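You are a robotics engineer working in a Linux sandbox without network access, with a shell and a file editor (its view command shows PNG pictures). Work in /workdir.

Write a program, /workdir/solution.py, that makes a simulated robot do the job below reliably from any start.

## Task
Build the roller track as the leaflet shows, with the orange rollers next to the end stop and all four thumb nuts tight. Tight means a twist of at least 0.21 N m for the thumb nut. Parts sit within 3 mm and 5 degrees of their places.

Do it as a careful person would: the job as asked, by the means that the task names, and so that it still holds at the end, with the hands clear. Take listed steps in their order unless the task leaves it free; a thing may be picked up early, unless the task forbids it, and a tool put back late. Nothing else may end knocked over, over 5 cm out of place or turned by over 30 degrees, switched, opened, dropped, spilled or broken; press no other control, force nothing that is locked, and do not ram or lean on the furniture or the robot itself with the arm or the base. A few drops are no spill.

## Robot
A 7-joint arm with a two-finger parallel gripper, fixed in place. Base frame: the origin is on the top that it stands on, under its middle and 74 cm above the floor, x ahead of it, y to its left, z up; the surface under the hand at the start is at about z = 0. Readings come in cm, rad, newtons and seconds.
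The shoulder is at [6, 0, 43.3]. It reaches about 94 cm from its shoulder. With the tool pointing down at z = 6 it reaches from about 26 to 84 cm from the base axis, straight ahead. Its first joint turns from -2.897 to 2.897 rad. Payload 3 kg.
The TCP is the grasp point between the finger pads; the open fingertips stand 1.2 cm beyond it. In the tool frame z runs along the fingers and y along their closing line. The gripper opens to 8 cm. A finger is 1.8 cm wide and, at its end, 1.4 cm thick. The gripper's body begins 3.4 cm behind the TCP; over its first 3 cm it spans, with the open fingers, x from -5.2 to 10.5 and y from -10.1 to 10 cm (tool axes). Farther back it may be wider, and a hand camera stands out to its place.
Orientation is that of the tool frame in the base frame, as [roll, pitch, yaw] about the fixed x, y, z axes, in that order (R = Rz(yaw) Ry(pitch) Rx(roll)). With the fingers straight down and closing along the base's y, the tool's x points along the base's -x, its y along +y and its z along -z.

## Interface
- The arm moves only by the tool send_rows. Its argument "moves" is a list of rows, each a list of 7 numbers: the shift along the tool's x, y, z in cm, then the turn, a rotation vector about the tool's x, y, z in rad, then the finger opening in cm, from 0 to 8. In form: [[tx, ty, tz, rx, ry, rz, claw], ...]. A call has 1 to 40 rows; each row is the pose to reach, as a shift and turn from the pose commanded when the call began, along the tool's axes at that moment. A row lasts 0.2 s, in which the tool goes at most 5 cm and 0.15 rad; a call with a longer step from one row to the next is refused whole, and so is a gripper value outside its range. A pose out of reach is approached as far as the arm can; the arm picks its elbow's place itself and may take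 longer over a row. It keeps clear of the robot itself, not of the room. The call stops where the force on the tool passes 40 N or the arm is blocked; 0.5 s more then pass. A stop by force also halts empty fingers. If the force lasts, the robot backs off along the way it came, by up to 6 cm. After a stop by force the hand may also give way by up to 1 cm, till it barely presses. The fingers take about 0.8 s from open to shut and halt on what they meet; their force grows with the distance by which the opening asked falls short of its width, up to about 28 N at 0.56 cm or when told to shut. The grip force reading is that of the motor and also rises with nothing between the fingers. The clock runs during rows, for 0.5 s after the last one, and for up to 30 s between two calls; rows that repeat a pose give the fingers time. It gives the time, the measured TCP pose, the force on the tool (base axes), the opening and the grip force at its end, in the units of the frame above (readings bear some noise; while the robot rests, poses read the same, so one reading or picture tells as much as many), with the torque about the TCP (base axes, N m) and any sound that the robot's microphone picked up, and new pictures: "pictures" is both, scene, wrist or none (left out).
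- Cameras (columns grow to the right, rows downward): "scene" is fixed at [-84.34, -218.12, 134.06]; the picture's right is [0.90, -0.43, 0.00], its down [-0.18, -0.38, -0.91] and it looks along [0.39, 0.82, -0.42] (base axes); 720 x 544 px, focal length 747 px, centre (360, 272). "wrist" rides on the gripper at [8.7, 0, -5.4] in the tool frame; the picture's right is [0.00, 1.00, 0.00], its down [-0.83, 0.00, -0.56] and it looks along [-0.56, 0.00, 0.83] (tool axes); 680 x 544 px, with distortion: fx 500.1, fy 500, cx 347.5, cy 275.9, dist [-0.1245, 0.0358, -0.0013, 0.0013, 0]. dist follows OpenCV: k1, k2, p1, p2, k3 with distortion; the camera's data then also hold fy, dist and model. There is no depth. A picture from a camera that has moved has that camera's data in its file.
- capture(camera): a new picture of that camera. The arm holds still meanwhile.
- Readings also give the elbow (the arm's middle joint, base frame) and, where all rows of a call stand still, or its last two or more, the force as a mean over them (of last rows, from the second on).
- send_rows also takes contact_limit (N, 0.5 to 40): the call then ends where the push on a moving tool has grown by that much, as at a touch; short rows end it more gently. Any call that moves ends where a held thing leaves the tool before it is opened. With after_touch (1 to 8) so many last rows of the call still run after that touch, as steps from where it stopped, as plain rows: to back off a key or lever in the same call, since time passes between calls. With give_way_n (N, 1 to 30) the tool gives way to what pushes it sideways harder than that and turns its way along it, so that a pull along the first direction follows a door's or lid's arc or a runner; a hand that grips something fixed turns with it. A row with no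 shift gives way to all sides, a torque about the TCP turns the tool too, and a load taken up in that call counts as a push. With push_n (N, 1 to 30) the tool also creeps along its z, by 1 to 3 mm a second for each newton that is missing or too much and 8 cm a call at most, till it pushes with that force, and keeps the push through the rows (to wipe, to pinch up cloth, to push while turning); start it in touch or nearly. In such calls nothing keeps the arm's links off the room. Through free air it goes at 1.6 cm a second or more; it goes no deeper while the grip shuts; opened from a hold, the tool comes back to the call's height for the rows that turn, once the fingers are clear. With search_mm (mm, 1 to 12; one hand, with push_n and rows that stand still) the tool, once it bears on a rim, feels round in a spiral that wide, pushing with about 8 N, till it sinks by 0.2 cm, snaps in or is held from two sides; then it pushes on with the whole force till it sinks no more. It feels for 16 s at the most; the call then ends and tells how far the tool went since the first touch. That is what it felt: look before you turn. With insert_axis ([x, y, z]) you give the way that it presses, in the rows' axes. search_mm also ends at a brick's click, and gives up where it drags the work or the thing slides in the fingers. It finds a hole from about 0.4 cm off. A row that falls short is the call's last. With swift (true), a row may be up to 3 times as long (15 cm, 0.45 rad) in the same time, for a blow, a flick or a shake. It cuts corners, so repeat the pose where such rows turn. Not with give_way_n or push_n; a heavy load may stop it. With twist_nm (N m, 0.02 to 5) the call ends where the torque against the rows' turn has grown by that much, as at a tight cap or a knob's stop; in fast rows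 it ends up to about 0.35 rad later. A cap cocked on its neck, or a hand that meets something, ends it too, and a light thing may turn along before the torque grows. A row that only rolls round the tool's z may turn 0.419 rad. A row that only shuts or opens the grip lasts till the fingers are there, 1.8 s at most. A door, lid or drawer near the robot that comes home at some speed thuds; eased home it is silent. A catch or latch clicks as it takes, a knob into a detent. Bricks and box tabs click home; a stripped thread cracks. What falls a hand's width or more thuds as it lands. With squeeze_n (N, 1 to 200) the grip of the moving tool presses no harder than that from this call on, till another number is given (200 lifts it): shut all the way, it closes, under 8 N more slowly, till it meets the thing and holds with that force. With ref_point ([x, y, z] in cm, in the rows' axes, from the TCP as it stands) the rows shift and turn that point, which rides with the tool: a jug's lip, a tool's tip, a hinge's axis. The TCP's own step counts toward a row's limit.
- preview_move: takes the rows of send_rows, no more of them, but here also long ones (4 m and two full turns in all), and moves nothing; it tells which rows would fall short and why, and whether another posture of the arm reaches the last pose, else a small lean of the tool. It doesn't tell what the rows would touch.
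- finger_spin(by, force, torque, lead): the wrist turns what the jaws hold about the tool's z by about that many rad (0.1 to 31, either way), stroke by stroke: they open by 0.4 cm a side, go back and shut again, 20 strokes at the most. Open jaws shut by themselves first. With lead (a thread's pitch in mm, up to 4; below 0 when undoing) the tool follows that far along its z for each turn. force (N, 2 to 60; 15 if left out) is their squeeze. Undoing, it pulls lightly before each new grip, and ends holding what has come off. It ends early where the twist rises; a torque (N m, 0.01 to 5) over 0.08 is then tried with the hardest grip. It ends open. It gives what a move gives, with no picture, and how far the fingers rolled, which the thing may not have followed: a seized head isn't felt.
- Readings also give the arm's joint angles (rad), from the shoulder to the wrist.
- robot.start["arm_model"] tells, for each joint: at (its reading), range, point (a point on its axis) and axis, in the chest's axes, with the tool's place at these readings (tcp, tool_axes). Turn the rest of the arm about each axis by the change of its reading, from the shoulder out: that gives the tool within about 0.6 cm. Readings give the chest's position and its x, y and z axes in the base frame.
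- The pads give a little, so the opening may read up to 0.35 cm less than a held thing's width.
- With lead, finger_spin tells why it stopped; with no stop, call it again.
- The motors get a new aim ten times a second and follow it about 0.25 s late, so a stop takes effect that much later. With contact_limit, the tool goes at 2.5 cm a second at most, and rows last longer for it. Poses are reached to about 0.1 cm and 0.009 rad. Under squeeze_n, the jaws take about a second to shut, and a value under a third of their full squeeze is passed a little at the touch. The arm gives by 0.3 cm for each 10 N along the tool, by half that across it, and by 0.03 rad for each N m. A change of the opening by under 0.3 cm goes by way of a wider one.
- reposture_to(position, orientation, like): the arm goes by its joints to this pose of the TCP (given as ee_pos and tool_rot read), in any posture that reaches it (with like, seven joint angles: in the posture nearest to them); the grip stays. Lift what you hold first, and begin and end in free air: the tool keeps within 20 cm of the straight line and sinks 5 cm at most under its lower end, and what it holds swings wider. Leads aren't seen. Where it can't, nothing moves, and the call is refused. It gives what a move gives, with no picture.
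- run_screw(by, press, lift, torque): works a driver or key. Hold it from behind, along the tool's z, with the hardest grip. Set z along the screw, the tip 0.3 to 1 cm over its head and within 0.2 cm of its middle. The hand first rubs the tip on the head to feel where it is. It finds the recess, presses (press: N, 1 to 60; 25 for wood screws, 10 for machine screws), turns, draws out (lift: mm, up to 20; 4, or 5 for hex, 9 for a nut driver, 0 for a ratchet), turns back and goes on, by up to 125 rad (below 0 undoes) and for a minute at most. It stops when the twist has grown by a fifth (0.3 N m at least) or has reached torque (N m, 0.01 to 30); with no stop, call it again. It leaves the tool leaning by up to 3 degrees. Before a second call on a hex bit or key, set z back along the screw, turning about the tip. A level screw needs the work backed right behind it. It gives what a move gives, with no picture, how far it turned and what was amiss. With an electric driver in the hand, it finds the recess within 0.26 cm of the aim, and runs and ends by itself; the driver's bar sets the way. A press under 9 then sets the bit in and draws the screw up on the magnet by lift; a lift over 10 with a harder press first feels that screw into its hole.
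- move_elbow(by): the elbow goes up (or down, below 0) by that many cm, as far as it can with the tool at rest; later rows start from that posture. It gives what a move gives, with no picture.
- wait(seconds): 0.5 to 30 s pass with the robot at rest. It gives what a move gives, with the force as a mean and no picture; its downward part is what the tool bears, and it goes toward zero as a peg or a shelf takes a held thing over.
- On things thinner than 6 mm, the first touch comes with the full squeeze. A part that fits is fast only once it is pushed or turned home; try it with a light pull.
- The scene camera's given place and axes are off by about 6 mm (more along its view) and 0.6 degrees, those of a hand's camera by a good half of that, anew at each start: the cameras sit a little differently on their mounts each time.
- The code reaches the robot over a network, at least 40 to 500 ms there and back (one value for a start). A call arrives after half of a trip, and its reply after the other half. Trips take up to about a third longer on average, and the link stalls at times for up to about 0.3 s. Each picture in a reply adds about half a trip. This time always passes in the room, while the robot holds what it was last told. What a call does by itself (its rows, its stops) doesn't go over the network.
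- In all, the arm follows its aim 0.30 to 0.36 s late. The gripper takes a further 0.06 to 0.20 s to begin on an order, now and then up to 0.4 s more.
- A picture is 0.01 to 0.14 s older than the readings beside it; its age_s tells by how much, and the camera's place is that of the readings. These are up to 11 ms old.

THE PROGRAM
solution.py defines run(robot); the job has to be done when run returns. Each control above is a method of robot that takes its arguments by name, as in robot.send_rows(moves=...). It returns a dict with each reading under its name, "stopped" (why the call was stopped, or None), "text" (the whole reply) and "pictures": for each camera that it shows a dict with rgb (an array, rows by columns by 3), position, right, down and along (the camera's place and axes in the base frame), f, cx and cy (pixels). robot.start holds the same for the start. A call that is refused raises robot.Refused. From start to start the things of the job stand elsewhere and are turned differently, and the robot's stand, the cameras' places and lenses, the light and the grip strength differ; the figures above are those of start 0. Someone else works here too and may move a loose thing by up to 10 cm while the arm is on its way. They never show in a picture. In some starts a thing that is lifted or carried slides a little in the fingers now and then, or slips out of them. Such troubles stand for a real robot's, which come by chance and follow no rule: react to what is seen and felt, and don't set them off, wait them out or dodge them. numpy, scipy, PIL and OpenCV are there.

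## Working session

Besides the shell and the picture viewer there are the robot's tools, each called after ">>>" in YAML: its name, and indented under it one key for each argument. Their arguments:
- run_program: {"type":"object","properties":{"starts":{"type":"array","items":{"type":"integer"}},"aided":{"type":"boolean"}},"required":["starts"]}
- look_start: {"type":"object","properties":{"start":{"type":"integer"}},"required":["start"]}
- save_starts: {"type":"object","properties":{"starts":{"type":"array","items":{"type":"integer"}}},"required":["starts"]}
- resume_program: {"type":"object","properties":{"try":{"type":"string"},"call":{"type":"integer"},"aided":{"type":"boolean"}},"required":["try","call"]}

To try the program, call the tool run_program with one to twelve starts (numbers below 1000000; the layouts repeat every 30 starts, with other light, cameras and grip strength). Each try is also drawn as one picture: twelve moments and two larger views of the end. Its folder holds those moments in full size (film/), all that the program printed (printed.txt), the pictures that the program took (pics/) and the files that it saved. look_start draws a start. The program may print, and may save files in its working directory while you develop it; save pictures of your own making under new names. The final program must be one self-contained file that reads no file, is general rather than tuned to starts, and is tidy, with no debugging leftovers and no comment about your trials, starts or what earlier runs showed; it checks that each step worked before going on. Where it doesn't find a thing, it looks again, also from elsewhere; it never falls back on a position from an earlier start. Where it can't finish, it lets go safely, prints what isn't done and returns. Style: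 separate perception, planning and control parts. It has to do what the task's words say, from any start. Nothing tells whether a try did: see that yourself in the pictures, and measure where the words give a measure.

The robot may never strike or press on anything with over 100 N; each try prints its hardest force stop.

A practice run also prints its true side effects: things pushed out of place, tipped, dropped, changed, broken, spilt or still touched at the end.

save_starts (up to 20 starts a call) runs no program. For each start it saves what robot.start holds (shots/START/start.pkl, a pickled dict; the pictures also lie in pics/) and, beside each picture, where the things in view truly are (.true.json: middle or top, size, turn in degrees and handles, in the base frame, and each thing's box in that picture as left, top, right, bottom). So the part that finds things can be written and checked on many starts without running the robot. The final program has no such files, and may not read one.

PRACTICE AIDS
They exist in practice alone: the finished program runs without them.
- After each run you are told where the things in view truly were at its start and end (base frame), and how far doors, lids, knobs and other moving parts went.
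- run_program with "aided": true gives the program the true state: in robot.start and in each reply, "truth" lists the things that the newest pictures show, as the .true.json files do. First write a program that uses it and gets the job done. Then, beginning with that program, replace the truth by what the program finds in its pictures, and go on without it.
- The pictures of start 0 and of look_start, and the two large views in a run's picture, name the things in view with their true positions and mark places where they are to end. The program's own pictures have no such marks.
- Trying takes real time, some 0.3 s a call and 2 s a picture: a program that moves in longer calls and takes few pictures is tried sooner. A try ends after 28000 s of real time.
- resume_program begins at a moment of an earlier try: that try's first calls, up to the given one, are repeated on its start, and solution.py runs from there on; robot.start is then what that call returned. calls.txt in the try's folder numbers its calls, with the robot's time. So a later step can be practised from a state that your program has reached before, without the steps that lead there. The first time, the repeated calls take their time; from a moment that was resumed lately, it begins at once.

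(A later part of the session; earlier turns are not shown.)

```bash
cd /workdir; cat src/28_bench.py src/30_kin.py src/35_route.py
```

```text
# =============================================================================
# What is known of the bench
# =============================================================================

DELIVERED_IN = {STEEL_ROLLER: CRADLE, ORANGE_ROLLER: CRADLE, STOP: HOLDER}


def in_frame(place):
    return abs(place[0]) < RAIL_OUTER and abs(place[1]) < RAIL_LENGTH / 2 + 1.5


@dataclass(frozen=True, eq=False)
class Seat:
    """A place for a part: where it ends, and from what height above that it is guided."""
    name: str
    kind: Kind
    pose: np.ndarray
    entry: float
    built_in: bool = True


def seats_in_order(stop_end):
    """The seats in the leaflet's order; stop_end is the end of the frame with the slot."""
    kinds = [STEEL_ROLLER] * 7 + [ORANGE_ROLLER] * 2
    rails = (("far", STUD_ACROSS), ("near", -STUD_ACROSS))
    bar_top = RAIL_TOP + BAR.height
    return [
        *[Seat(f"{kind.name} in notch {number}", kind, level(0, stop_end * along, ROLLER_SEAT), 2.1)
          for number, (kind, along) in enumerate(zip(kinds, NOTCHES), 1)],
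        Seat("end stop in its slot", STOP, level(0, stop_end * SLOT, SLOT_FLOOR + STOP.height / 2), RAIL_TOP - SLOT_FLOOR),
        *[Seat(f"guide bar on the {rail} rail", BAR, level(x, 0, RAIL_TOP + BAR.height / 2, np.pi / 2), STUD_TOP - RAIL_TOP)
          for rail, x in rails],
        *[Seat(f"thumb nut on the {side} {rail} stud", NUT, level(x, y, bar_top + NUT_HEIGHT / 2), STUD_TOP - bar_top)
          for rail, x in rails for side, y in (("left", STUD_ALONG), ("right", -STUD_ALONG))]]


@dataclass
class Bench:
    """What is known to stand where."""
    calibration: Calibration
    surveyed: bool = False
    ends: tuple = (-90.0, 90.0)
    leaflet: Thing = None
    fixtures: list = field(default_factory=list)
    loose: list = field(default_factory=list)
    seats: list = field(default_factory=list)
    built: dict = field(default_factory=dict)

    def add(self, thing):
        """Notes a loose part; one that stands as it was delivered has a holder under it."""
        self.loose.append(thing)
        if thing.kind in DELIVERED_IN and abs(thing.place[2] - LOOKS[thing.kind].usual_height) < 0.3:
            self.fixtures += placed(level(*thing.place[:2], 0.0, heading(thing.pose)), DELIVERED_IN[thing.kind])

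    def missing(self, kind):
        """How many parts of a kind are still needed and have not been found."""
        return sum(seat.kind is kind and seat not in self.built for seat in self.seats) - len(self.of_kind(kind))

    def of_kind(self, kind):
        return [thing for thing in self.loose if thing.kind is kind]

    def parts(self, without=None):
        things = [*self.loose, *self.built.values(), self.leaflet]
        return [solid for thing in things if thing not in (None, without) for solid in thing.solids]

    def blockers(self, without=None):
        """What may hide a part from the camera."""
        return placed(self.calibration.base, STAND[:1]) + FRAME.solids[:2] + self.parts(without)

    def obstacles(self, without=None):
        """What the arm must keep clear of. Before the survey, that is all the room above the table."""
        walls = [span((-90, 90), (end, 3 * end), (0, 120)) for end in self.ends]
        if not self.surveyed:
            return placed(self.calibration.base, STAND) + walls + [span((-150, 150), (-150, 150), (0, LEAFLET_HEIGHT))]
        table = [span((-150, 150), (-150, 150), (-10, -0.05)), span((33, 90), (-150, 150), (0, 120))]
        return (placed(self.calibration.base, STAND) + walls + table + FRAME.solids + STUDS
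                + self.fixtures + self.parts(without))



# =============================================================================
# Planning: the arm's postures
# =============================================================================

class Kinematics:
    """Forward and inverse kinematics, for many postures at a time."""

    def __init__(self, start):
        model = start["arm_model"]
        chest = shift(*start["chest position"])
        chest[:3, :3] = np.array(start["chest axes"]).T
        self.rest = np.array(model["at"])
        self.low, self.high = np.array(model["range"]).T
        self.points = apply(chest, model["point"])
        axes = np.array(model["axis"]) @ chest[:3, :3].T
        self.axes = axes / np.linalg.norm(axes, axis=1, keepdims=True)
        self.crosses = np.array([np.cross(np.eye(3), axis) for axis in self.axes])
        tool = shift(*model["tcp"])
        tool[:3, :3] = Rotation.from_matrix(np.array(model["tool_axes"]).T).as_matrix()
        self.tool = chest @ tool
        self.base = np.eye(4)

    def forward(self, joints):
        """Tool poses, and a point on and the direction of each joint's axis."""
        angles = (joints - self.rest)[:, :, None, None]
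        turns = np.eye(3) + np.sin(angles) * self.crosses + (1 - np.cos(angles)) * (self.crosses @ self.crosses)
        links = np.tile(np.eye(4), (len(joints), 7, 1, 1))
        links[:, :, :3, :3] = turns
        links[:, :, :3, 3] = self.points - np.einsum("njab,jb->nja", turns, self.points)
        links[:, 0] = self.base @ links[:, 0]
        for joint in range(1, 7):
            links[:, joint] = links[:, joint - 1] @ links[:, joint]
        points = np.einsum("njab,jb->nja", links[:, :, :3, :3], self.points) + links[:, :, :3, 3]
        return links[:, 6] @ self.tool, points, np.einsum("njab,jb->nja", links[:, :, :3, :3], self.axes)

    def solve(self, goals, joints, rounds=12, tidy=False):
        """Joint angles for the goals, found from those given, and which of them arrive."""
        lever = 30.0
        for count in range(rounds, -1, -1):
            tools, points, axes = self.forward(joints)
            rotations = Rotation.from_matrix(goals[:, :3, :3] @ tools[:, :3, :3].transpose(0, 2, 1))
            errors = np.hstack([(goals[:, :3, 3] - tools[:, :3, 3]) / lever, rotations.as_rotvec()])
            arrived = np.abs(errors).max(1) < 1e-3
            if count == 0 or (arrived.all() and not tidy):
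                return joints, arrived
            jacobians = np.concatenate([np.cross(axes, tools[:, None, :3, 3] - points) / lever, axes], 2)
            inverses = jacobians @ np.linalg.inv(jacobians.transpose(0, 2, 1) @ jacobians + 1e-4 * np.eye(6))
            steps = np.einsum("nja,na->nj", inverses, errors)
            if tidy and count > 5:
                wish = self._comfort_step(joints)
                steps += wish - np.einsum("nja,nka,nk->nj", inverses, jacobians, wish)
            steps /= np.maximum(1.0, np.abs(steps).max(1, keepdims=True) / 0.4)
            joints = np.clip(joints + steps, self.low, self.high)

    def _comfort_step(self, joints):
        """Leads away from the joints' ends and keeps the elbow upright."""
        wish = np.clip(self.low + 0.45 - joints, 0, None) - np.clip(joints - self.high + 0.45, 0, None)
        wish[:, 2] -= 0.3 * joints[:, 2]
        return wish

    def slack(self, joints):
        """How far the tightest joint is from its end."""
        return np.minimum(joints - self.low, self.high - joints).min(-1)

    def postures(self, goal, near):
        """The different postures that reach a pose, the most comfortable first."""
        x, y, _ = apply(inverse(self.base), goal[:3, 3]) - self.points[0]
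        seeds = [[np.arctan2(y, x), 0.5, 0.0, 2.2, wrist, 0.5, roll]
                 for wrist in (0.0, -2.3, 2.3) for roll in (-2.8, -0.8, 1.2)]
        joints, arrived = self.solve(np.tile(goal, (len(seeds) + 1, 1, 1)), np.vstack([near, seeds]), 30, True)
        found = []
        for posture in sorted(joints[arrived & (self.slack(joints) > 0.08)], key=lambda q: self.effort(q, near)):
            if all(np.abs(posture - other).max() > 0.4 for other in found):
                found.append(posture)
        return found

    def effort(self, joints, near):
        return (0.15 * np.abs(joints - near).max() + 0.4 * abs(joints[2]) + 0.1 * abs(joints[4])
                + 4 * max(0.0, 0.35 - self.slack(joints)))

    def follow(self, joints, path):
        """The postures along a path of tool poses, or None if the arm cannot keep to it."""
        result = []
        for goal in path:
            found, arrived = self.solve(goal[None], joints[None])
            if not arrived[0] or self.slack(found[0]) < 0.04 or np.abs(found[0] - joints).max() > 0.35:
                return None
            joints = found[0]
            result.append(joints)
        return np.array(result)

# =============================================================================
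# Planning: ways that keep clear of things
# =============================================================================

TIGHT, ROOMY, WIDE = 0.08, 0.7, 2.2  # clearances: beside a part, on a straight way, on a swing of the joints


def stacked(solids):
    return tuple(np.array(column) for column in zip(*solids))


def extents(poses, halves, roundings):
    """Half sizes of upright boxes round the given ones."""
    return np.einsum("...ab,...b->...a", np.abs(poses[..., :3, :3]), halves) + roundings[..., None]


def separation(first, second):
    """A lower bound on the distances between pairs of boxes; below zero where they overlap."""
    (first_poses, first_halves, first_roundings), (second_poses, second_halves, second_roundings) = first, second
    turns = first_poses[:, :3, :3].transpose(0, 2, 1) @ second_poses[:, :3, :3]
    centres = np.einsum("nba,nb->na", first_poses[:, :3, :3], second_poses[:, :3, 3] - first_poses[:, :3, 3])
    there = centres
    for _ in range(4):
        here = np.clip(there, -first_halves, first_halves)
        local = np.clip(np.einsum("nba,nb->na", turns, here - centres), -second_halves, second_halves)
        there = centres + np.einsum("nab,nb->na", turns, local)
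    own, other = np.broadcast_to(np.eye(3), turns.shape), turns.transpose(0, 2, 1)
    axes = np.concatenate([own, other, np.cross(own[:, :, None], other[:, None]).reshape(-1, 9, 3),
                           (there - here)[:, None]], 1)
    lengths = np.linalg.norm(axes, axis=2)
    gaps = (np.abs(np.einsum("nka,na->nk", axes, centres)) - np.einsum("nka,na->nk", np.abs(axes), first_halves)
            - np.einsum("nka,na->nk", np.abs(axes @ turns), second_halves))
    return np.where(lengths > 1e-6, gaps / (lengths + 1e-12), -np.inf).max(1) - first_roundings - second_roundings


class Space:
    """A set of obstacles."""
    HORIZON = 3.0

    def __init__(self, solids):
        self.boxes = stacked(solids)
        self.extents = extents(*self.boxes)

    def room(self, poses, solids):
        """For each pose, the clearance of solids that ride on it."""
        own, halves, roundings = stacked(solids)
        moved = np.array(poses)[:, None] @ own
        apart = (np.abs(moved[:, :, None, :3, 3] - self.boxes[0][:, :3, 3])
                 - extents(moved, halves, roundings)[:, :, None] - self.extents)
        pose, solid, obstacle = np.nonzero(apart.max(-1) < self.HORIZON)
        result = np.full(len(moved), self.HORIZON)
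        np.minimum.at(result, pose, separation((moved[pose, solid], halves[solid], roundings[solid]),
                                               [column[obstacle] for column in self.boxes]))
        return result


def along(start, corners, stride=1.0):
    """Poses along the straight lines from a pose through some corners."""
    return [pose for first, second in zip([start, *corners], corners) for pose in straight_path(first, second, stride)]


@dataclass
class Leg:
    """A straight move to a pose or, with a posture, a swing of the joints."""
    pose: np.ndarray
    posture: np.ndarray = None


@dataclass
class Route:
    legs: list
    joints: np.ndarray


class Router:
    """Plans moves of the tool, with the solids that ride on it, among obstacles."""

    def __init__(self, kinematics, space, solids):
        self.kinematics, self.space, self.solids = kinematics, space, solids

    def clear(self, start, corners, margin):
        return self.space.room(along(start, corners), self.solids).min() >= margin

    def arm_clear(self, postures):
        """Whether the forearm and the wrist, taken as a row of balls, keep clear."""
        points = self.kinematics.forward(postures[::2])[1]
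        balls = [shift(*(share * elbow + (1 - share) * wrist))
                 for elbow, wrist in points[:, [3, 5]] for share in (0.0, 0.25, 0.5)]
        return self.space.room(balls, [box(NOTHING, (14, 14, 14), 7.0)]).min() > 0

    def follow(self, joints, start, corners):
        """The posture after straight moves through some corners, or None if the arm cannot make them."""
        if not corners:
            return joints
        postures = self.kinematics.follow(joints, along(start, corners, 2.5))
        return postures[-1] if postures is not None and self.arm_clear(postures) else None

    def route(self, joints, start, goal, then=()):
        """A route to the goal that leaves the arm able to go on through the corners in then, or None."""
        postures = self.kinematics.postures(goal, joints)
        postures = [posture for posture in postures if self.follow(posture, goal, then) is not None]
        if not postures or self.space.room([goal], self.solids)[0] < TIGHT:
            return None
        for corners in itertools.islice(self._straight_ways(start, goal), 5):
            end = self.follow(joints, start, corners)
            if end is not None and self.follow(end, goal, then) is not None:
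                return Route([Leg(corner) for corner in corners], end)
        return self._swing(joints, start, postures, goal)

    def _straight_ways(self, start, goal):
        """Lists of corners: up, across, and down again; each way is taken as low as it can be."""
        if self.clear(start, [goal], ROOMY if distance(start, goal) > 2 else TIGHT):
            yield [goal]
        step = step_between(start, goal)
        angle = np.linalg.norm(step[3:])
        rotations = [step[3:] / 2] + ([step[3:] / 2 * (1 - 2 * np.pi / angle)] if angle > 1.2 else [])
        middle = (start[:3, 3] + goal[:3, 3]) / 2
        for via_x, rotation in itertools.product((middle[0], 0.0), rotations):
            for height in max(start[2, 3], goal[2, 3]) + np.array([0, 1, 2, 3.5, 5, 7, 10, 14, 20, 28]):
                first, last = (raised(pose, height - pose[2, 3]) for pose in (start, goal))
                via = start @ turn(*rotation)
                via[:3, 3] = via_x, middle[1], height
                across = [last] if via_x == middle[0] and np.linalg.norm(rotation) < 1.4 else [via, last]
                if not (self.clear(start, [first], TIGHT) and self.clear(last, [goal], TIGHT)):
                    break
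                if self.clear(first, across, ROOMY):
                    yield [first, *across, goal]
                    break

    def _ways_out(self, joints, pose):
        """Short ways from a pose into free air: their length, their corners and the posture after them."""
        ways = []
        for rise, share in itertools.product((0, 3, 6, 10, 15, 22), (0.0, 0.4, 0.8)):
            first = raised(pose, min(rise, 3))
            last = shift(-share * pose[0, 3], -0.3 * share * pose[1, 3], rise) @ pose
            corners = [first, last] if share else [last]
            if self.space.room([last], self.solids)[0] > WIDE and self.clear(pose, corners, TIGHT):
                ways.append((distance(pose, last), corners, self.follow(joints, pose, corners)))
        return [way for way in ways if way[2] is not None]

    def _swing(self, joints, start, postures, goal):
        """A route that changes the arm's posture in free air."""
        leaving = self._ways_out(joints, start)
        for posture in postures:
            pairs = itertools.product(leaving, self._ways_out(posture, goal))
            for (_, out, first), (_, back, last) in sorted(pairs, key=lambda pair: pair[0][0] + pair[1][0]):
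                swing = np.linspace(first, last, 30)
                tools = self.kinematics.forward(swing)[0]
                if self.space.room(tools, self.solids).min() > WIDE - 0.4 and self.arm_clear(swing):
                    return Route([*map(Leg, out), Leg(back[-1], last), *map(Leg, [*back[:-1], goal])], posture)
        return None
```

```bash
cd /workdir; cat src/40_plan.py src/50_arm.py
```

```text
# =============================================================================
# Planning: views, grips and pushes
# =============================================================================

CAMERA_PITCH = 0.598
LEAFLET_BACK, LEAFLET_TRAVEL = 13.7, 4.3
FIRST_TURN, LONGEST_STROKE = 2.5, 5.1


def aimed(turned, target, range_, mount):
    """The tool pose, turned like this, that has a target in the middle of the picture."""
    camera = turned @ mount
    return shift(*(target - range_ * camera[:3, 2] - camera[:3, 3])) @ turned


def viewpoints(target, range_, mount, base, yaws=(np.pi, 0.0, np.pi / 2, -np.pi / 2)):
    """Tool poses that put a target in the middle of the picture, the steepest views first."""
    outward = np.subtract(target, base[:3, 3]) * [1, 1, 0]
    axis = np.cross(outward / np.linalg.norm(outward), UP)
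    for slant, yaw in itertools.product((0.0, 0.25, 0.5, -0.25), yaws):
        yield aimed(turn(*(slant * axis)) @ pointing_down(0, 0, 0, yaw) @ turn(y=CAMERA_PITCH), target, range_, mount)


@dataclass
class Grip:
    """The tool's pose on a part, the opening on the way there, and how little it is liked."""
    pose: np.ndarray
    opening: float
    cost: float


def grip_on(thing, offset, height, yaw, pitch=0.0, roll=0.0):
    return thing.pose @ pointing_down(offset, 0, height, yaw) @ turn(y=pitch) @ turn(x=roll)


def roller_grips(roller):
    """Beside a close neighbour the opening is narrow, and the hand a little higher and aside."""
    return [Grip(grip_on(roller, 0, max(height, 1.6 + 2.5 * abs(roll) - roller.place[2]), yaw, roll=roll) @ shift(y=aside),
                 opening, 3 * abs(roll) + height + 0.1 * (opening < 4))
            for yaw in (np.pi, 0) for roll in (0, -0.12, 0.12, -0.25, 0.25, -0.4, 0.4) for height in (0.1, 0.35)
            for opening, aside in ((4.6, 0), (3.1, 0), (3.1, -0.1), (3.1, 0.1))]


def stop_grips(stop):
    return [Grip(grip_on(stop, 1.5 * np.cos(yaw), 2.0, yaw), 2.6, 0.0) for yaw in (np.pi, 0)]


def bar_grips(bar):
    """The grip is off the middle, with the nearer hole in the camera's sight."""
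    return [Grip(grip_on(bar, offset * np.cos(yaw), height, yaw, roll=roll), opening,
                 0.1 * abs(offset - 11.5) + 0.7 * (height - 0.7) + 3 * abs(roll) + 0.2 * (4.2 - opening))
            for offset in (11.5, 10, 13) for height in (0.7, 1.0, 1.25) for yaw in (np.pi, 0)
            for roll in (0, -0.07, 0.07, -0.13, 0.13) for opening in (4.2, 3.0)]


def nut_grips(nut):
    """The pads take the nut between them, with the fingertips just above its lower face."""
    grips = []
    for yaw, pitch, height in itertools.product(np.radians(np.arange(0, 360, 15)),
                                                (0, -0.25, 0.25, -0.5, 0.5, -0.8, 0.8), (-0.5, -0.1)):
        tips = 0.5 * np.cos(pitch) + 0.9 * abs(np.sin(pitch))
        pose = grip_on(nut, 0, height + tips, yaw, pitch) @ shift(z=0.5 - FINGERTIP)
        grips += [Grip(pose, opening, 3 * abs(pitch) + height + 0.2 * (5 - opening)) for opening in (5.0, 3.5)]
    return grips


GRIPS = {STEEL_ROLLER: roller_grips, ORANGE_ROLLER: roller_grips, STOP: stop_grips, BAR: bar_grips, NUT: nut_grips}


def in_hand(tool, pose):
    """A part's pose in the tool's axes once the pads have centred it and squared it up."""
    held = inverse(tool) @ pose
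    across = np.array([0.0, np.copysign(1.0, held[1, 1]), 0.0])
    up = held[:3, 2] * [1, 0, 1]
    up /= np.linalg.norm(up)
    held[:3, :3] = np.c_[np.cross(across, up), across, up]
    held[1, 3] = 0.0
    return held


def release_opening(kind):
    return kind.width + (0.45 if kind in ROLLERS else 0.9)


@dataclass
class Transfer:
    """How a part gets from where it lies to a seat."""
    thing: Thing
    grip: Grip
    hover: np.ndarray
    lift: list
    seat: Seat
    goal: np.ndarray


@dataclass
class Drag:
    """How a part is drawn over the table by the tips of the shut fingers."""
    thing: Thing
    hover: np.ndarray
    touch: np.ndarray
    end: np.ndarray


class Planner:
    """Plans from the arm's present posture, on the bench as it is known."""

    def __init__(self, kinematics, bench, joints, pose):
        self.kinematics, self.bench, self.joints, self.pose = kinematics, bench, joints, pose

    def router(self, solids, without=None):
        return Router(self.kinematics, Space(self.bench.obstacles(without)), solids)

    def route(self, goal, solids, then=()):
        return self.router(solids).route(self.joints, self.pose, goal, then)

    def grips(self, thing, margin=TIGHT, standing_for=None):
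        """The grips on a part that touch nothing else, the best first."""
        space, result = Space(self.bench.obstacles(standing_for or thing)), []
        grips = GRIPS[thing.kind](thing)
        for opening in {grip.opening for grip in grips}:
            chosen = [grip for grip in grips if grip.opening == opening]
            poses = [grip.pose for grip in chosen]
            fits = Space(thing.solids).room(poses, PALM) > TIGHT
            rooms = np.minimum(space.room(poses, PALM), space.room([raised(pose, 0.3) for pose in poses], fingers(opening)))
            fits &= space.room(poses, fingers(opening)) > TIGHT
            for grip, room in zip(itertools.compress(chosen, fits), rooms[fits]):
                if room > margin:
                    grip.cost += max(0.0, 0.6 - room) + 0.03 * np.linalg.norm(step_between(self.pose, grip.pose)[3:])
                    result.append(grip)
        return sorted(result, key=lambda grip: grip.cost)

    def goals(self, seat, held, without, margin=TIGHT):
        """The poses of a held part on its seat that leave room for the hand and that the arm reaches."""
        space, solids = Space(self.bench.obstacles(without)), hand(release_opening(seat.kind))
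        poses = [seat.pose @ turn(z=2 * np.pi * k / seat.kind.symmetry) for k in range(seat.kind.symmetry)]
        for pose in sorted(poses, key=lambda pose: np.linalg.norm(step_between(self.pose, pose @ inverse(held))[3:])):
            tool = pose @ inverse(held)
            if seat.built_in and tool[2, 2] > -0.98:
                return
            if (space.room([raised(tool, rise) for rise in (0.1, 1, 2, 3, 4)], solids).min() > margin
                    and self.kinematics.postures(tool, self.joints)):
                yield pose

    def carry(self, seat, goal, held, joints, start, without=None):
        """The route of a held part to just above its seat."""
        tool = goal @ inverse(held)
        above = raised(tool, seat.entry + 0.9)
        then = [tool, tool @ turn(z=FIRST_TURN)] if seat.kind is NUT and seat.built_in else [tool]
        solids = hand(seat.kind.width) + placed(held, seat.kind.solids)
        return self.router(solids, without).route(joints, start, above, then)

    def transfer(self, things, seats):
        """The best way to bring one of the parts to one of the seats, or None."""
        options = sorted(((thing, grip) for thing in things for grip in self.grips(thing)), key=lambda pair: pair[1].cost)
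        failures = 0
        for thing, grip in options:
            held = in_hand(grip.pose, thing.pose)
            targets = list(itertools.islice(((seat, goal) for seat in seats for goal in self.goals(seat, held, thing)), 6))
            if not targets or not self.kinematics.postures(grip.pose, self.joints):
                continue
            lift = self._lift(thing, grip, held)
            arrival = lift and self._approach(grip.pose, hand(grip.opening), lift, thing)
            for seat, goal in targets if arrival else []:
                if self.carry(seat, goal, held, arrival[1], lift[-1], thing):
                    return Transfer(thing, grip, arrival[0], lift, seat, goal)
            failures += bool(lift)
            if failures > 40:
                break
        return None

    def _lift(self, thing, grip, held):
        """Corners that take a part up and, where something is above it, out from under that."""
        router = self.router(hand(thing.kind.width) + placed(held, thing.kind.solids), thing)
        free = raised(grip.pose, 3.2 if thing.kind is STOP else 1.2)
        outward = self.kinematics.base[:3, 0]
        for aside in [NOTHING, -4 * grip.pose[:3, 2], *(amount * outward for amount in (2, 4, 7))]:
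            corners = [shift(*aside) @ free, shift(*(aside + 7 * UP)) @ free]
            if router.clear(free, corners, TIGHT):
                return [free, corners[0], raised(corners[0], 2.0)]
        return None

    def _approach(self, touch, solids, then, thing):
        """A pose to look from before the hand goes down, and the posture at the end of then; or None."""
        for rise in (8.0, 5.5):
            hover = touch @ shift(z=-rise)
            if self.router(solids, thing).clear(hover, [touch], TIGHT):
                router = self.router(solids)
                route = router.route(self.joints, self.pose, hover, [touch, *then])
                if route:
                    return hover, router.follow(route.joints, hover, [touch, *then])
        return None

    def _can_be_taken(self, thing, standing_for, seats):
        """Whether a part that lay like this would have a comfortable grip."""
        for grip in self.grips(thing, 0.35, standing_for)[:12]:
            held = in_hand(grip.pose, thing.pose)
            if (any(True for seat in seats for _ in self.goals(seat, held, standing_for))
                    and all(self.kinematics.postures(grip.pose @ shift(z=-rise), self.joints) for rise in (0, 5.5))):
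                return True
        return False

    def parking(self, nut):
        """Free places on the table, past the ends of the bars, where a nut is easy to take."""
        poses = [level(x, side * y, LOOKS[NUT].usual_height) for x in (-14, -17, -20) for side in (-1, 1) for y in range(26, 50, 3)]
        rooms = Space(self.bench.obstacles(nut)).room([raised(pose, 3.2) for pose in poses], [box(NOTHING, (2, 2, 0))])
        others = Space(self.bench.parts(nut) + self.bench.fixtures).room(poses, [box(NOTHING, (5, 5, 1), 0.5)])
        reaches = np.linalg.norm([pose[:2, 3] - apply(self.kinematics.base, self.kinematics.points[0])[:2] for pose in poses], axis=1)
        free = itertools.compress(poses, (rooms > 2.9) & (others > 1.5) & (reaches > 36) & (reaches < 68))
        return [Seat("parking place", NUT, pose, 0.3, built_in=False)
                for pose in sorted(free, key=lambda pose: distance(pose, nut.pose))[:4]]

    def drag(self, things, seats):
        """The shortest drag after which one of the parts can be taken, or None."""
        steps = [np.array([x, y, 0.0]) for x in (0, -1, 1, -2, 2, -3, 3, -4.5, 4.5, -6, 6, 8) for y in range(-18, 19, 3) if x or y]
        for step, thing in itertools.product(sorted(steps, key=np.linalg.norm), things):
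            moved = Thing(thing.kind, shift(*step) @ thing.pose)
            way = [raised(pose, 0.35) for pose in straight_path(thing.pose, moved.pose)]
            rooms = Space(self.bench.obstacles(thing)).room([raised(thing.pose, 0.35), *way], thing.kind.solids)
            if rooms.min() >= min(rooms[0] - 0.02, 0.3) and self._can_be_taken(moved, thing, seats):
                drag = self._press(thing, step)
                if drag:
                    return drag
        return None

    def _press(self, thing, step):
        """Where and how the fingertips can press on a part for the whole of a drag."""
        offsets = (0, -4, 4, -8, 8, -11, 11, -14, 14, -18, 18) if thing.kind is BAR else (0,)
        options = []
        for offset, yaw, pitch in itertools.product(offsets, np.arange(8) * np.pi / 4, (0, -0.3, 0.3, -0.55, 0.55)):
            edge_of_tips = shift(0.9 * np.sign(pitch), 0, -FINGERTIP)
            touch = grip_on(thing, offset, thing.kind.height / 2, yaw, pitch) @ edge_of_tips
            options.append((0.05 * abs(offset) + 2 * abs(pitch), touch))
        poses = np.array([touch for _, touch in options])
        space = Space(self.bench.obstacles(thing))
        rooms = np.min([space.room(shift(*(share * step)) @ poses, hand(0.0)) for share in np.linspace(0, 1, 6)], 0)
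        rooms = np.minimum(rooms, Space(thing.solids).room(poses, PALM))
        for _, touch in sorted(itertools.compress(options, rooms > 0.4), key=lambda option: option[0])[:30]:
            end = shift(*step) @ touch
            arrival = self._approach(touch, hand(0.0), [end, end @ shift(z=-4)], thing)
            if arrival:
                return Drag(thing, arrival[0], touch, end)
        return None

    def leaflet_push(self):
        """Tool poses before and after a push with both fingertips that leaves room for the hand on the far rail."""
        leaflet = self.bench.leaflet
        skew = abs(np.sin(heading(leaflet.pose)))
        if leaflet.place[0] - STUD_ALONG * skew > LEAFLET_BACK - 0.4:
            return None
        height = 7.2
        touch = (level(leaflet.place[0] + height * LEAFLET_RUN / LEAFLET_HEIGHT, leaflet.place[1], height)
                 @ pointing_down(0, 0, 0, np.pi) @ turn(y=-0.35) @ shift(0.9, 0, -FINGERTIP))
        travel = np.clip(LEAFLET_BACK + 0.3 - leaflet.place[0], 0.5, LEAFLET_TRAVEL)
        return shift(x=-1.5) @ touch, shift(x=travel) @ touch

    def stroke(self, pose, solids, most):
        """How far the tool can roll from a pose, up to the given angle in its direction."""
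        router, joints, angle = self.router(solids), self.joints, 0.0
        while abs(angle) < abs(most):
            here, angle = pose @ turn(z=angle), angle + np.copysign(0.3, most)
            there = pose @ turn(z=angle)
            joints = router.follow(joints, here, [there]) if router.clear(here, [there], TIGHT) else None
            if joints is None or self.kinematics.slack(joints) < min(0.15, self.kinematics.slack(self.joints) - 0.03):
                return angle - np.copysign(0.3, most)
        return angle


# =============================================================================
# Control: moving the arm
# =============================================================================

class Slipped(Trouble):
    """The held part has left the fingers."""


def pose_of(reply):
    pose = shift(*reply["ee_pos"])
    pose[:3, :3] = Rotation.from_euler("xyz", reply["tool_rot"]).as_matrix()
    return pose


def is_small(step, length, angle):
    return np.linalg.norm(step[:3]) < length and np.linalg.norm(step[3:]) < angle


def eased_path(first, second, stride, swing):
    """Poses along a straight way that begins and ends at half speed."""
    step = step_between(first, second)
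    count = int(np.ceil(max(np.linalg.norm(step[:3]) / stride, np.linalg.norm(step[3:]) / swing, 1)))
    return [first @ nudge(step * min(k + 0.5, count) / count) for k in range(count + 1)]


class Arm:
    """The robot's controls in track coordinates. Every call checks that a held part is still there."""
    MOST_ROWS = 40

    def __init__(self, robot, calibration):
        self.robot, self.calibration, self.state = robot, calibration, robot.start
        self.mount = inverse(pose_of(self.state)) @ camera_pose(self.state["pictures"]["wrist"])
        self.opening, self.load = 8.0, None
        self._command = pose_of(self.state)

    @property
    def base(self):
        return self.calibration.base @ shift(*self.calibration.tool_offset)

    @property
    def pose(self):
        return self.base @ pose_of(self.state)

    @property
    def aim(self):
        """The pose that the robot was last told to hold; its rows count from there."""
        return self.base @ self._command

    @property
    def joints(self):
        return np.array(self.state["joint angles"])

    @property
    def gap(self):
        return self.state["finger_gap"]

    @property
    def twist(self):
        """The torque with which the tool turns something about its own z axis."""
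        return -float(np.dot(self.state["torque"], pose_of(self.state)[:3, 2]))

    def _call(self, control, aim, **arguments):
        """Runs a control that should end at the aim, and tells whether it was stopped."""
        try:
            self.state = control(**arguments)
        except self.robot.Refused as refusal:
            raise Trouble(f"the robot refused a move: {refusal}") from refusal
        stopped = bool(self.state["stopped"])
        lag = step_between(aim, self.pose)
        followed = not stopped and "push_n" not in arguments and is_small(lag, 0.5, 0.04)
        self._command = inverse(self.base) @ aim @ nudge(lag * (0.3 if followed else 1.0))
        if self.load and (self.gap < 0.6 * self.load.width - 0.1 or "left the tool" in self.state["text"]):
            kind, self.load = self.load, None
            raise Slipped(f"the {kind.name} slipped out of the fingers")
        return stopped

    def _send(self, steps, **options):
        rows = [[*map(float, step), float(self.opening)] for step in steps]
        return self._call(self.robot.send_rows, self.aim @ nudge(steps[-1]), moves=rows, **options)

    def through(self, poses, **options):
        """Moves through poses that lie a row apart, and tells whether that was stopped."""
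        for first in range(0, len(poses), self.MOST_ROWS):
            if self._send([step_between(self.aim, pose) for pose in poses[first:first + self.MOST_ROWS]], **options):
                return True
        return False

    def move(self, goal):
        """Goes straight to a pose through free air."""
        if is_small(step_between(self.aim, goal), 0.02, 0.002):
            return
        pace = 0.7 if self.load else 1.0
        if self.through(eased_path(self.aim, goal, 3.5 * pace, 0.13 * pace)):
            raise Trouble(f"the arm was stopped on its way: {self.state['stopped']}")
        if not is_small(step_between(self.pose, goal), 1.5, 0.08):
            raise Trouble("the arm fell short of a pose")

    def swing(self, goal, posture):
        told = inverse(self.base) @ goal
        if self._call(self.robot.reposture_to, goal, position=told[:3, 3].tolist(), like=posture.tolist(),
                      orientation=Rotation.from_matrix(told[:3, :3]).as_euler("xyz").tolist()):
            raise Trouble(f"the arm was stopped on its way: {self.state['stopped']}")

    def travel(self, route):
        for leg in route.legs:
            if leg.posture is None:
                self.move(leg.pose)
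            else:
                self.swing(leg.pose, leg.posture)

    def settle(self, goal, tolerance=0.04):
        """Goes to a pose, and takes out what the readings show of an error."""
        self.move(goal)
        for _ in range(4):
            error = step_between(self.pose, goal)
            if is_small(error, tolerance, tolerance / 12) or not is_small(error, 2.0, 0.1):
                break
            self._send([error])
            self._command = pose_of(self.state)

    def creep(self, goal, stride=0.15, limit=6.0):
        """Goes slowly towards a pose, and tells whether a touch ended that."""
        return self.through(straight_path(self.aim, goal, stride, stride / 10), contact_limit=limit)

    def rub(self, corners, push, stride):
        """Moves through some corners while the tool keeps pushing along its z axis."""
        return self._send([step_between(self.aim, pose) for pose in along(self.aim, corners, stride)][:self.MOST_ROWS],
                          push_n=push)

    def feel_for_hole(self, push=8.0, width_mm=4.0):
        return self._send([np.zeros(6)] * 5, push_n=push, search_mm=width_mm)

    def roll(self, angle, lead=0.0, pace=0.32, **options):
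        """Turns about the tool's z axis, going forward by the lead for each whole turn."""
        angles = np.linspace(0, angle, int(np.ceil(abs(angle) / pace)) + 1)[1:]
        return self._send([np.array([0, 0, lead * share / (2 * np.pi), 0, 0, share]) for share in angles], **options)

    def rest(self):
        self._call(self.robot.wait, self.aim, seconds=0.5)

    def open_to(self, opening):
        self.load = None
        if abs(opening - self.opening) > 0.01:
            self.opening = opening
            self._send([np.zeros(6)])

    def grip(self, kind):
        """Shuts the fingers, and tells whether they hold something as wide as this kind of part."""
        self.opening = 0.0
        self._send([np.zeros(6)] * 2)
        self.load = kind if -0.4 < self.gap - kind.width < 0.3 else None
        return self.load is not None

    def look(self):
        picture = self.robot.capture(camera="wrist")["pictures"]["wrist"]
        return View(picture, pose_of(self.state), self.gap, self.calibration)
```

```bash
cd /workdir; cat src/55_scout.py src/60_job.py
```

```text
# =============================================================================
# Control: looking round
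# =============================================================================

OVERVIEW = [(-6, -42), (-6, -21), (-6, 0), (-6, 21), (-6, 42), (-22, 42)]
CLOSER_VIEW = [*[(2, y) for y in range(-45, 50, 15)], *[(-17, y) for y in range(45, -50, -15)],
               (-32, -40), (-32, 35), (-32, 52), (-12, 56)]


class Scout:
    """Takes the camera round, and keeps the bench up to date with what it shows."""

    def __init__(self, arm, kinematics, bench):
        self.arm, self.kinematics, self.bench = arm, kinematics, bench

    def planner(self):
        self.kinematics.base = self.arm.base
        return Planner(self.kinematics, self.bench, self.arm.joints, self.arm.aim)

    def look_from(self, poses):
        """A list with the view from the first of the poses that can be reached; else an empty one."""
        for pose in poses:
            route = self.planner().route(pose, hand(self.arm.opening))
            if route:
                self.arm.travel(route)
                return [self.arm.look()]
        return []

    def look_at(self, places, range_):
        self.arm.open_to(8.0)
        return [view for place in places
                for view in self.look_from(viewpoints(np.r_[place, 0][:3], range_, self.arm.mount, self.arm.base))]

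    def survey(self):
        """Finds the frame, and then everything round it."""
        self._find_frame()
        views = self.look_at(OVERVIEW, 46)
        frame = fit(FRAME, np.eye(4), views, (1, 1, 0, 0, 0, 0.03), 14)
        self.bench.calibration.base = inverse(frame.pose) @ self.bench.calibration.base
        self.bench.ends = table_ends(views)
        self.find_leaflet()
        self.bench.surveyed = True
        for end, yaw in itertools.product((1, -1), np.pi * np.array([0.5, 1.0, 1.5, 0.0])):
            views += self.look_from([pointing_down(0, end * 17.5, 14, yaw)])
        if calibrate(views) < 0.5:
            raise Trouble("the frame does not look as it should")
        self.bench.seats = seats_in_order(slot_end(views))
        self.find_leaflet()
        for kind in LOOKS:
            self._note(kind, views)
        for kind in LOOKS:
            self.search(kind)

    def _find_frame(self):
        self.arm.move(raised(self.arm.aim, max(0.0, 42 - self.arm.aim[2, 3])))
        views = []
        for place in ((38, 0), (32, -28), (32, 28), (52, 0), (10, -42), (10, 42)):
            views += self.look_at([place], 60)
            frame = spot_frame(views) if views else None
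            if frame is not None:
                self.bench.calibration.base = inverse(frame)
                return
        raise Trouble("the blue frame is nowhere to be seen")

    def find_leaflet(self):
        views = []
        for y, range_, slant in ((0, 42, 0.2), (0, 52, 0.35), (-12, 42, 0.2), (12, 42, 0.2)):
            pose = aimed(pointing_down(0, 0, 0, np.pi) @ turn(y=slant), np.array([14, y, 8]), range_, self.arm.mount)
            views += self.look_from([pose])
            leaflet = find_leaflet(views, FRAME.solids) if views else None
            if leaflet:
                self.bench.leaflet = leaflet
                return
        raise Trouble("the leaflet is nowhere to be seen")

    def _note(self, kind, views, askew=False):
        """Adds the parts of a kind that the views show and that were missing."""
        bench = self.bench
        known = [*bench.loose, *bench.built.values()]
        found = [thing for thing in find(kind, views, bench.blockers(), askew) if not any(thing.meets(other) for other in known)]
        for thing in found[:bench.missing(kind)]:
            bench.add(thing)

    def search(self, kind, near=None):
        """Looks for the missing parts of a kind: first round a place, then all over the table."""
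        rounds = [(OVERVIEW, 50), (CLOSER_VIEW, 33)]
        if near is not None:
            rounds = [([near[:2] + step for step in ((0, 0), (0, -9), (0, 9))], 38), *rounds]
        for places, range_ in rounds:
            if self.bench.missing(kind):
                views = self.look_at(places, range_)
                for askew in (False, True):
                    if views and self.bench.missing(kind):
                        self._note(kind, views, askew)

    def look_again(self, thing):
        """Corrects a part's pose by a new picture, and tells whether it was there."""
        found = refit(thing, [self.arm.look()], self.bench.blockers(thing))
        if found:
            thing.pose = found.pose
        return found is not None

    def look_at_held(self, kind, held):
        """A part's pose in the tool's axes as a new picture shows it; as it was, if that shows too little."""
        view = self.arm.look()
        found = find_held(Thing(kind, view.tool @ held), view)
        return held if found is None else inverse(view.tool) @ found.pose


# =============================================================================
# Control: handling the parts
# =============================================================================

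TIGHT_ENOUGH = 0.31  # N m; well over the 0.21 that is asked for
TURNING_HEIGHT = RAIL_TOP + BAR.height + FINGERTIP + 0.35
TRIES = 10


class Lost(Trouble):
    """A part is not where it was thought to be."""

    def __init__(self, thing, place):
        super().__init__(f"the {thing.kind.name} is not where it was")
        self.thing, self.place = thing, place


class Hands:
    """Takes, sets down, drags and turns single parts."""

    def __init__(self, arm, scout, bench):
        self.arm, self.scout, self.bench = arm, scout, bench
        self.held = None

    def go(self, goal, opening, then=()):
        self.arm.open_to(min(opening, self.arm.opening))
        route = self.scout.planner().route(goal, hand(opening), then)
        if route is None:
            raise Trouble("there is no clear way for the hand")
        self.arm.travel(route)
        self.arm.open_to(opening)

    def _correction(self, thing):
        """How a part lies now against how it was thought to, by a look from close by."""
        before = thing.pose
        if not self.scout.look_again(thing):
            raise Lost(thing, thing.place)
        return thing.pose @ inverse(before)

    def take(self, transfer):
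        arm, thing = self.arm, transfer.thing
        self.go(transfer.hover, transfer.grip.opening, [transfer.grip.pose, *transfer.lift])
        correction = self._correction(thing)
        grip = correction @ transfer.grip.pose
        arm.settle(grip @ shift(z=-(FINGERTIP + thing.kind.height / 2 + 0.4)))
        arm.creep(grip, 0.35, 8.0)
        if distance(arm.pose, grip) > 0.4 or not arm.grip(thing.kind):
            arm.open_to(transfer.grip.opening)
            arm.move(correction @ transfer.hover)
            raise Lost(thing, thing.place)
        self.held = in_hand(arm.pose, thing.pose)
        self.bench.loose.remove(thing)
        for corner in transfer.lift:
            arm.move(correction @ corner)
        self.held = self.scout.look_at_held(thing.kind, self.held)

    def carry(self, seat, goal):
        planner = self.scout.planner()
        route = planner.carry(seat, goal, self.held, self.arm.joints, self.arm.aim)
        if route is None:
            raise Trouble(f"there is no clear way for the {seat.kind.name}")
        self.arm.travel(route)

    def _height_over(self, goal):
        return (self.arm.pose @ self.held)[2, 3] - goal[2, 3]

    def _line_up(self, seat, goal, clearance):
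        self.held = self.scout.look_at_held(seat.kind, self.held)
        self.arm.settle(raised(goal, seat.entry + clearance) @ inverse(self.held))

    def insert(self, seat, goal):
        """Lowers the held part onto its seat; where it catches, it is eased to and fro."""
        arm = self.arm
        for _ in range(4):
            self._line_up(seat, goal, 0.5)
            tool = goal @ inverse(self.held)
            arm.creep(raised(tool, -0.3), 0.15, 5.0)
            for amount in (0.15, 0.3):
                if self._height_over(goal) > 0.25:
                    steps = [amount * side * goal[:3, axis] for axis in (0, 1) for side in (-1, 1, 0)]
                    arm.rub([shift(*step) @ arm.aim for step in steps], 4.0, 0.07)
            if self._height_over(goal) < 0.25:
                return
            arm.move(raised(tool, seat.entry + 1.2))
        raise Trouble(f"the {seat.kind.name} does not go onto its seat")

    def let_go(self, kind, rise=6.0):
        self.arm.open_to(release_opening(kind))
        self.arm.move(raised(self.arm.aim, rise))

    def start_nut(self, seat, goal):
        """Sets the held nut on its stud, and turns it until the thread has taken."""
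        arm = self.arm
        for _ in range(4):
            self._line_up(seat, goal, 0.4)
            arm.feel_for_hole()
            if self._height_over(goal) < seat.entry - 0.22:
                arm.roll(FIRST_TURN, pace=0.2, push_n=3.0)
                return
            arm.move(raised(goal, seat.entry + 1.0) @ inverse(self.held))
        raise Trouble("the thumb nut does not go onto its stud")

    def _regrip_nut(self, seat):
        """Turns the open hand back as far as it can go, grips the nut, and tells how far it can turn that."""
        arm, opening = self.arm, release_opening(NUT)
        arm.open_to(opening)
        on_stud = lambda: pointing_down(*seat.pose[:2, 3], TURNING_HEIGHT, heading(arm.aim))
        arm.move(on_stud())
        back = self.scout.planner().stroke(arm.aim, hand(opening), -LONGEST_STROKE)
        if back:
            arm.roll(back)
        arm.settle(on_stud(), 0.06)
        free = arm.twist
        if not arm.grip(NUT):
            raise Trouble("the thumb nut is not on its stud")
        return free, self.scout.planner().stroke(arm.aim, hand(opening), LONGEST_STROKE)

    def tighten_nut(self, seat):
        """Runs a nut down stroke by stroke, then tightens it in small steps until the twist is enough."""
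        arm, turned = self.arm, 0.0
        while turned < 2.5 * 2 * np.pi * seat.entry / THREAD_PITCH:
            free, stroke = self._regrip_nut(seat)
            if stroke < 0.5:
                raise Trouble("the hand has no room to turn the thumb nut")
            turned += stroke
            arm.roll(stroke - 0.3, THREAD_PITCH, twist_nm=0.2)
            for _ in range(10):
                if arm.twist - free < 0.1:
                    break
                if arm.twist - free > TIGHT_ENOUGH:
                    arm.rest()
                    if arm.twist - free > TIGHT_ENOUGH - 0.03:
                        return
                arm.roll(0.09)
        raise Trouble("the thumb nut does not get tight")

    def drag(self, drag):
        arm, thing = self.arm, drag.thing
        self.go(drag.hover, 0.0, [drag.touch, drag.end])
        correction = self._correction(thing)
        touch, end = correction @ drag.touch, correction @ drag.end
        arm.settle(touch @ shift(z=-0.7), 0.08)
        if not arm.creep(touch @ shift(z=0.6), 0.12, 5.0):
            arm.move(drag.hover)
            raise Lost(thing, thing.place)
        step = end[:3, 3] - touch[:3, 3]
        arm.rub([shift(*step) @ arm.aim], 9.0, 0.6)
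        arm.move(end @ shift(z=-4))
        raise Lost(thing, thing.place + step)

    def push_leaflet(self):
        """Slides the leaflet back a little, where it leaves no room for the hand over the far rail."""
        push = self.scout.planner().leaflet_push()
        if push:
            before, after = push
            self.go(before, 8.0, [after])
            self.arm.creep(after, 0.25, 15.0)
            self.arm.move(before)
            self.scout.find_leaflet()


# =============================================================================
# The job
# =============================================================================

class Job:
    def __init__(self, robot):
        self.bench = Bench(Calibration())
        self.arm = Arm(robot, self.bench.calibration)
        self.scout = Scout(self.arm, Kinematics(robot.start), self.bench)
        self.hands = Hands(self.arm, self.scout, self.bench)

    def build(self):
        self.scout.survey()
        for seat in self.bench.seats:
            if seat.kind is BAR and seat.pose[0, 3] > 0:
                self.hands.push_leaflet()
            for _ in range(TRIES):
                if seat not in self.bench.built:
                    self._try(seat)
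            if seat not in self.bench.built:
                raise Trouble(f"there is no {seat.name}")
        self.arm.move(raised(self.arm.aim, 12))

    def _try(self, seat):
        """Takes one step towards filling a seat, and sets things right after trouble."""
        try:
            self._advance(seat)
        except Lost as lost:
            self.bench.loose.remove(lost.thing)
            self.scout.search(lost.thing.kind, lost.place)
        except Slipped as trouble:
            print(f"Trouble: {trouble}.")
            place = (self.arm.pose @ self.hands.held)[:3, 3]
            self.arm.move(raised(self.arm.aim, 6))
            for kind in LOOKS:
                self.scout.search(kind, place)

    def _advance(self, seat):
        planner = self.scout.planner()
        buried = [nut for nut in self.bench.of_kind(NUT) if seat.kind in ROLLERS and in_frame(nut.place)]
        for nut in buried:
            transfer = planner.transfer([nut], planner.parking(nut))
            if transfer:
                return self._move_part(transfer)
        things = self.bench.of_kind(seat.kind)
        if not things:
            return self.scout.search(seat.kind)
        transfer = planner.transfer(things, [seat])
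        for thing in things if seat.kind is NUT else []:
            transfer = transfer or planner.transfer([thing], planner.parking(thing))
        if transfer:
            return self._move_part(transfer)
        drag = planner.drag(things, [seat]) if seat.kind in (BAR, NUT) else None
        if drag is None:
            raise Trouble(f"the hand cannot get at a {seat.kind.name}")
        return self.hands.drag(drag)

    def _move_part(self, transfer):
        hands, seat, goal = self.hands, transfer.seat, transfer.goal
        hands.take(transfer)
        hands.carry(seat, goal)
        if seat.kind is NUT and seat.built_in:
            hands.start_nut(seat, goal)
            hands.tighten_nut(seat)
        else:
            hands.insert(seat, goal)
        hands.let_go(seat.kind)
        thing = Thing(seat.kind, goal)
        if seat.built_in:
            self.bench.built[seat] = thing
        else:
            self.bench.add(thing)
        if not self.scout.look_again(Thing(seat.kind, goal)):
            print("not seen", seat.name)


def run(robot):
    job = Job(robot)
    try:
        job.build()
    except Trouble as trouble:
        print(f"Stopped: {trouble}.")
```

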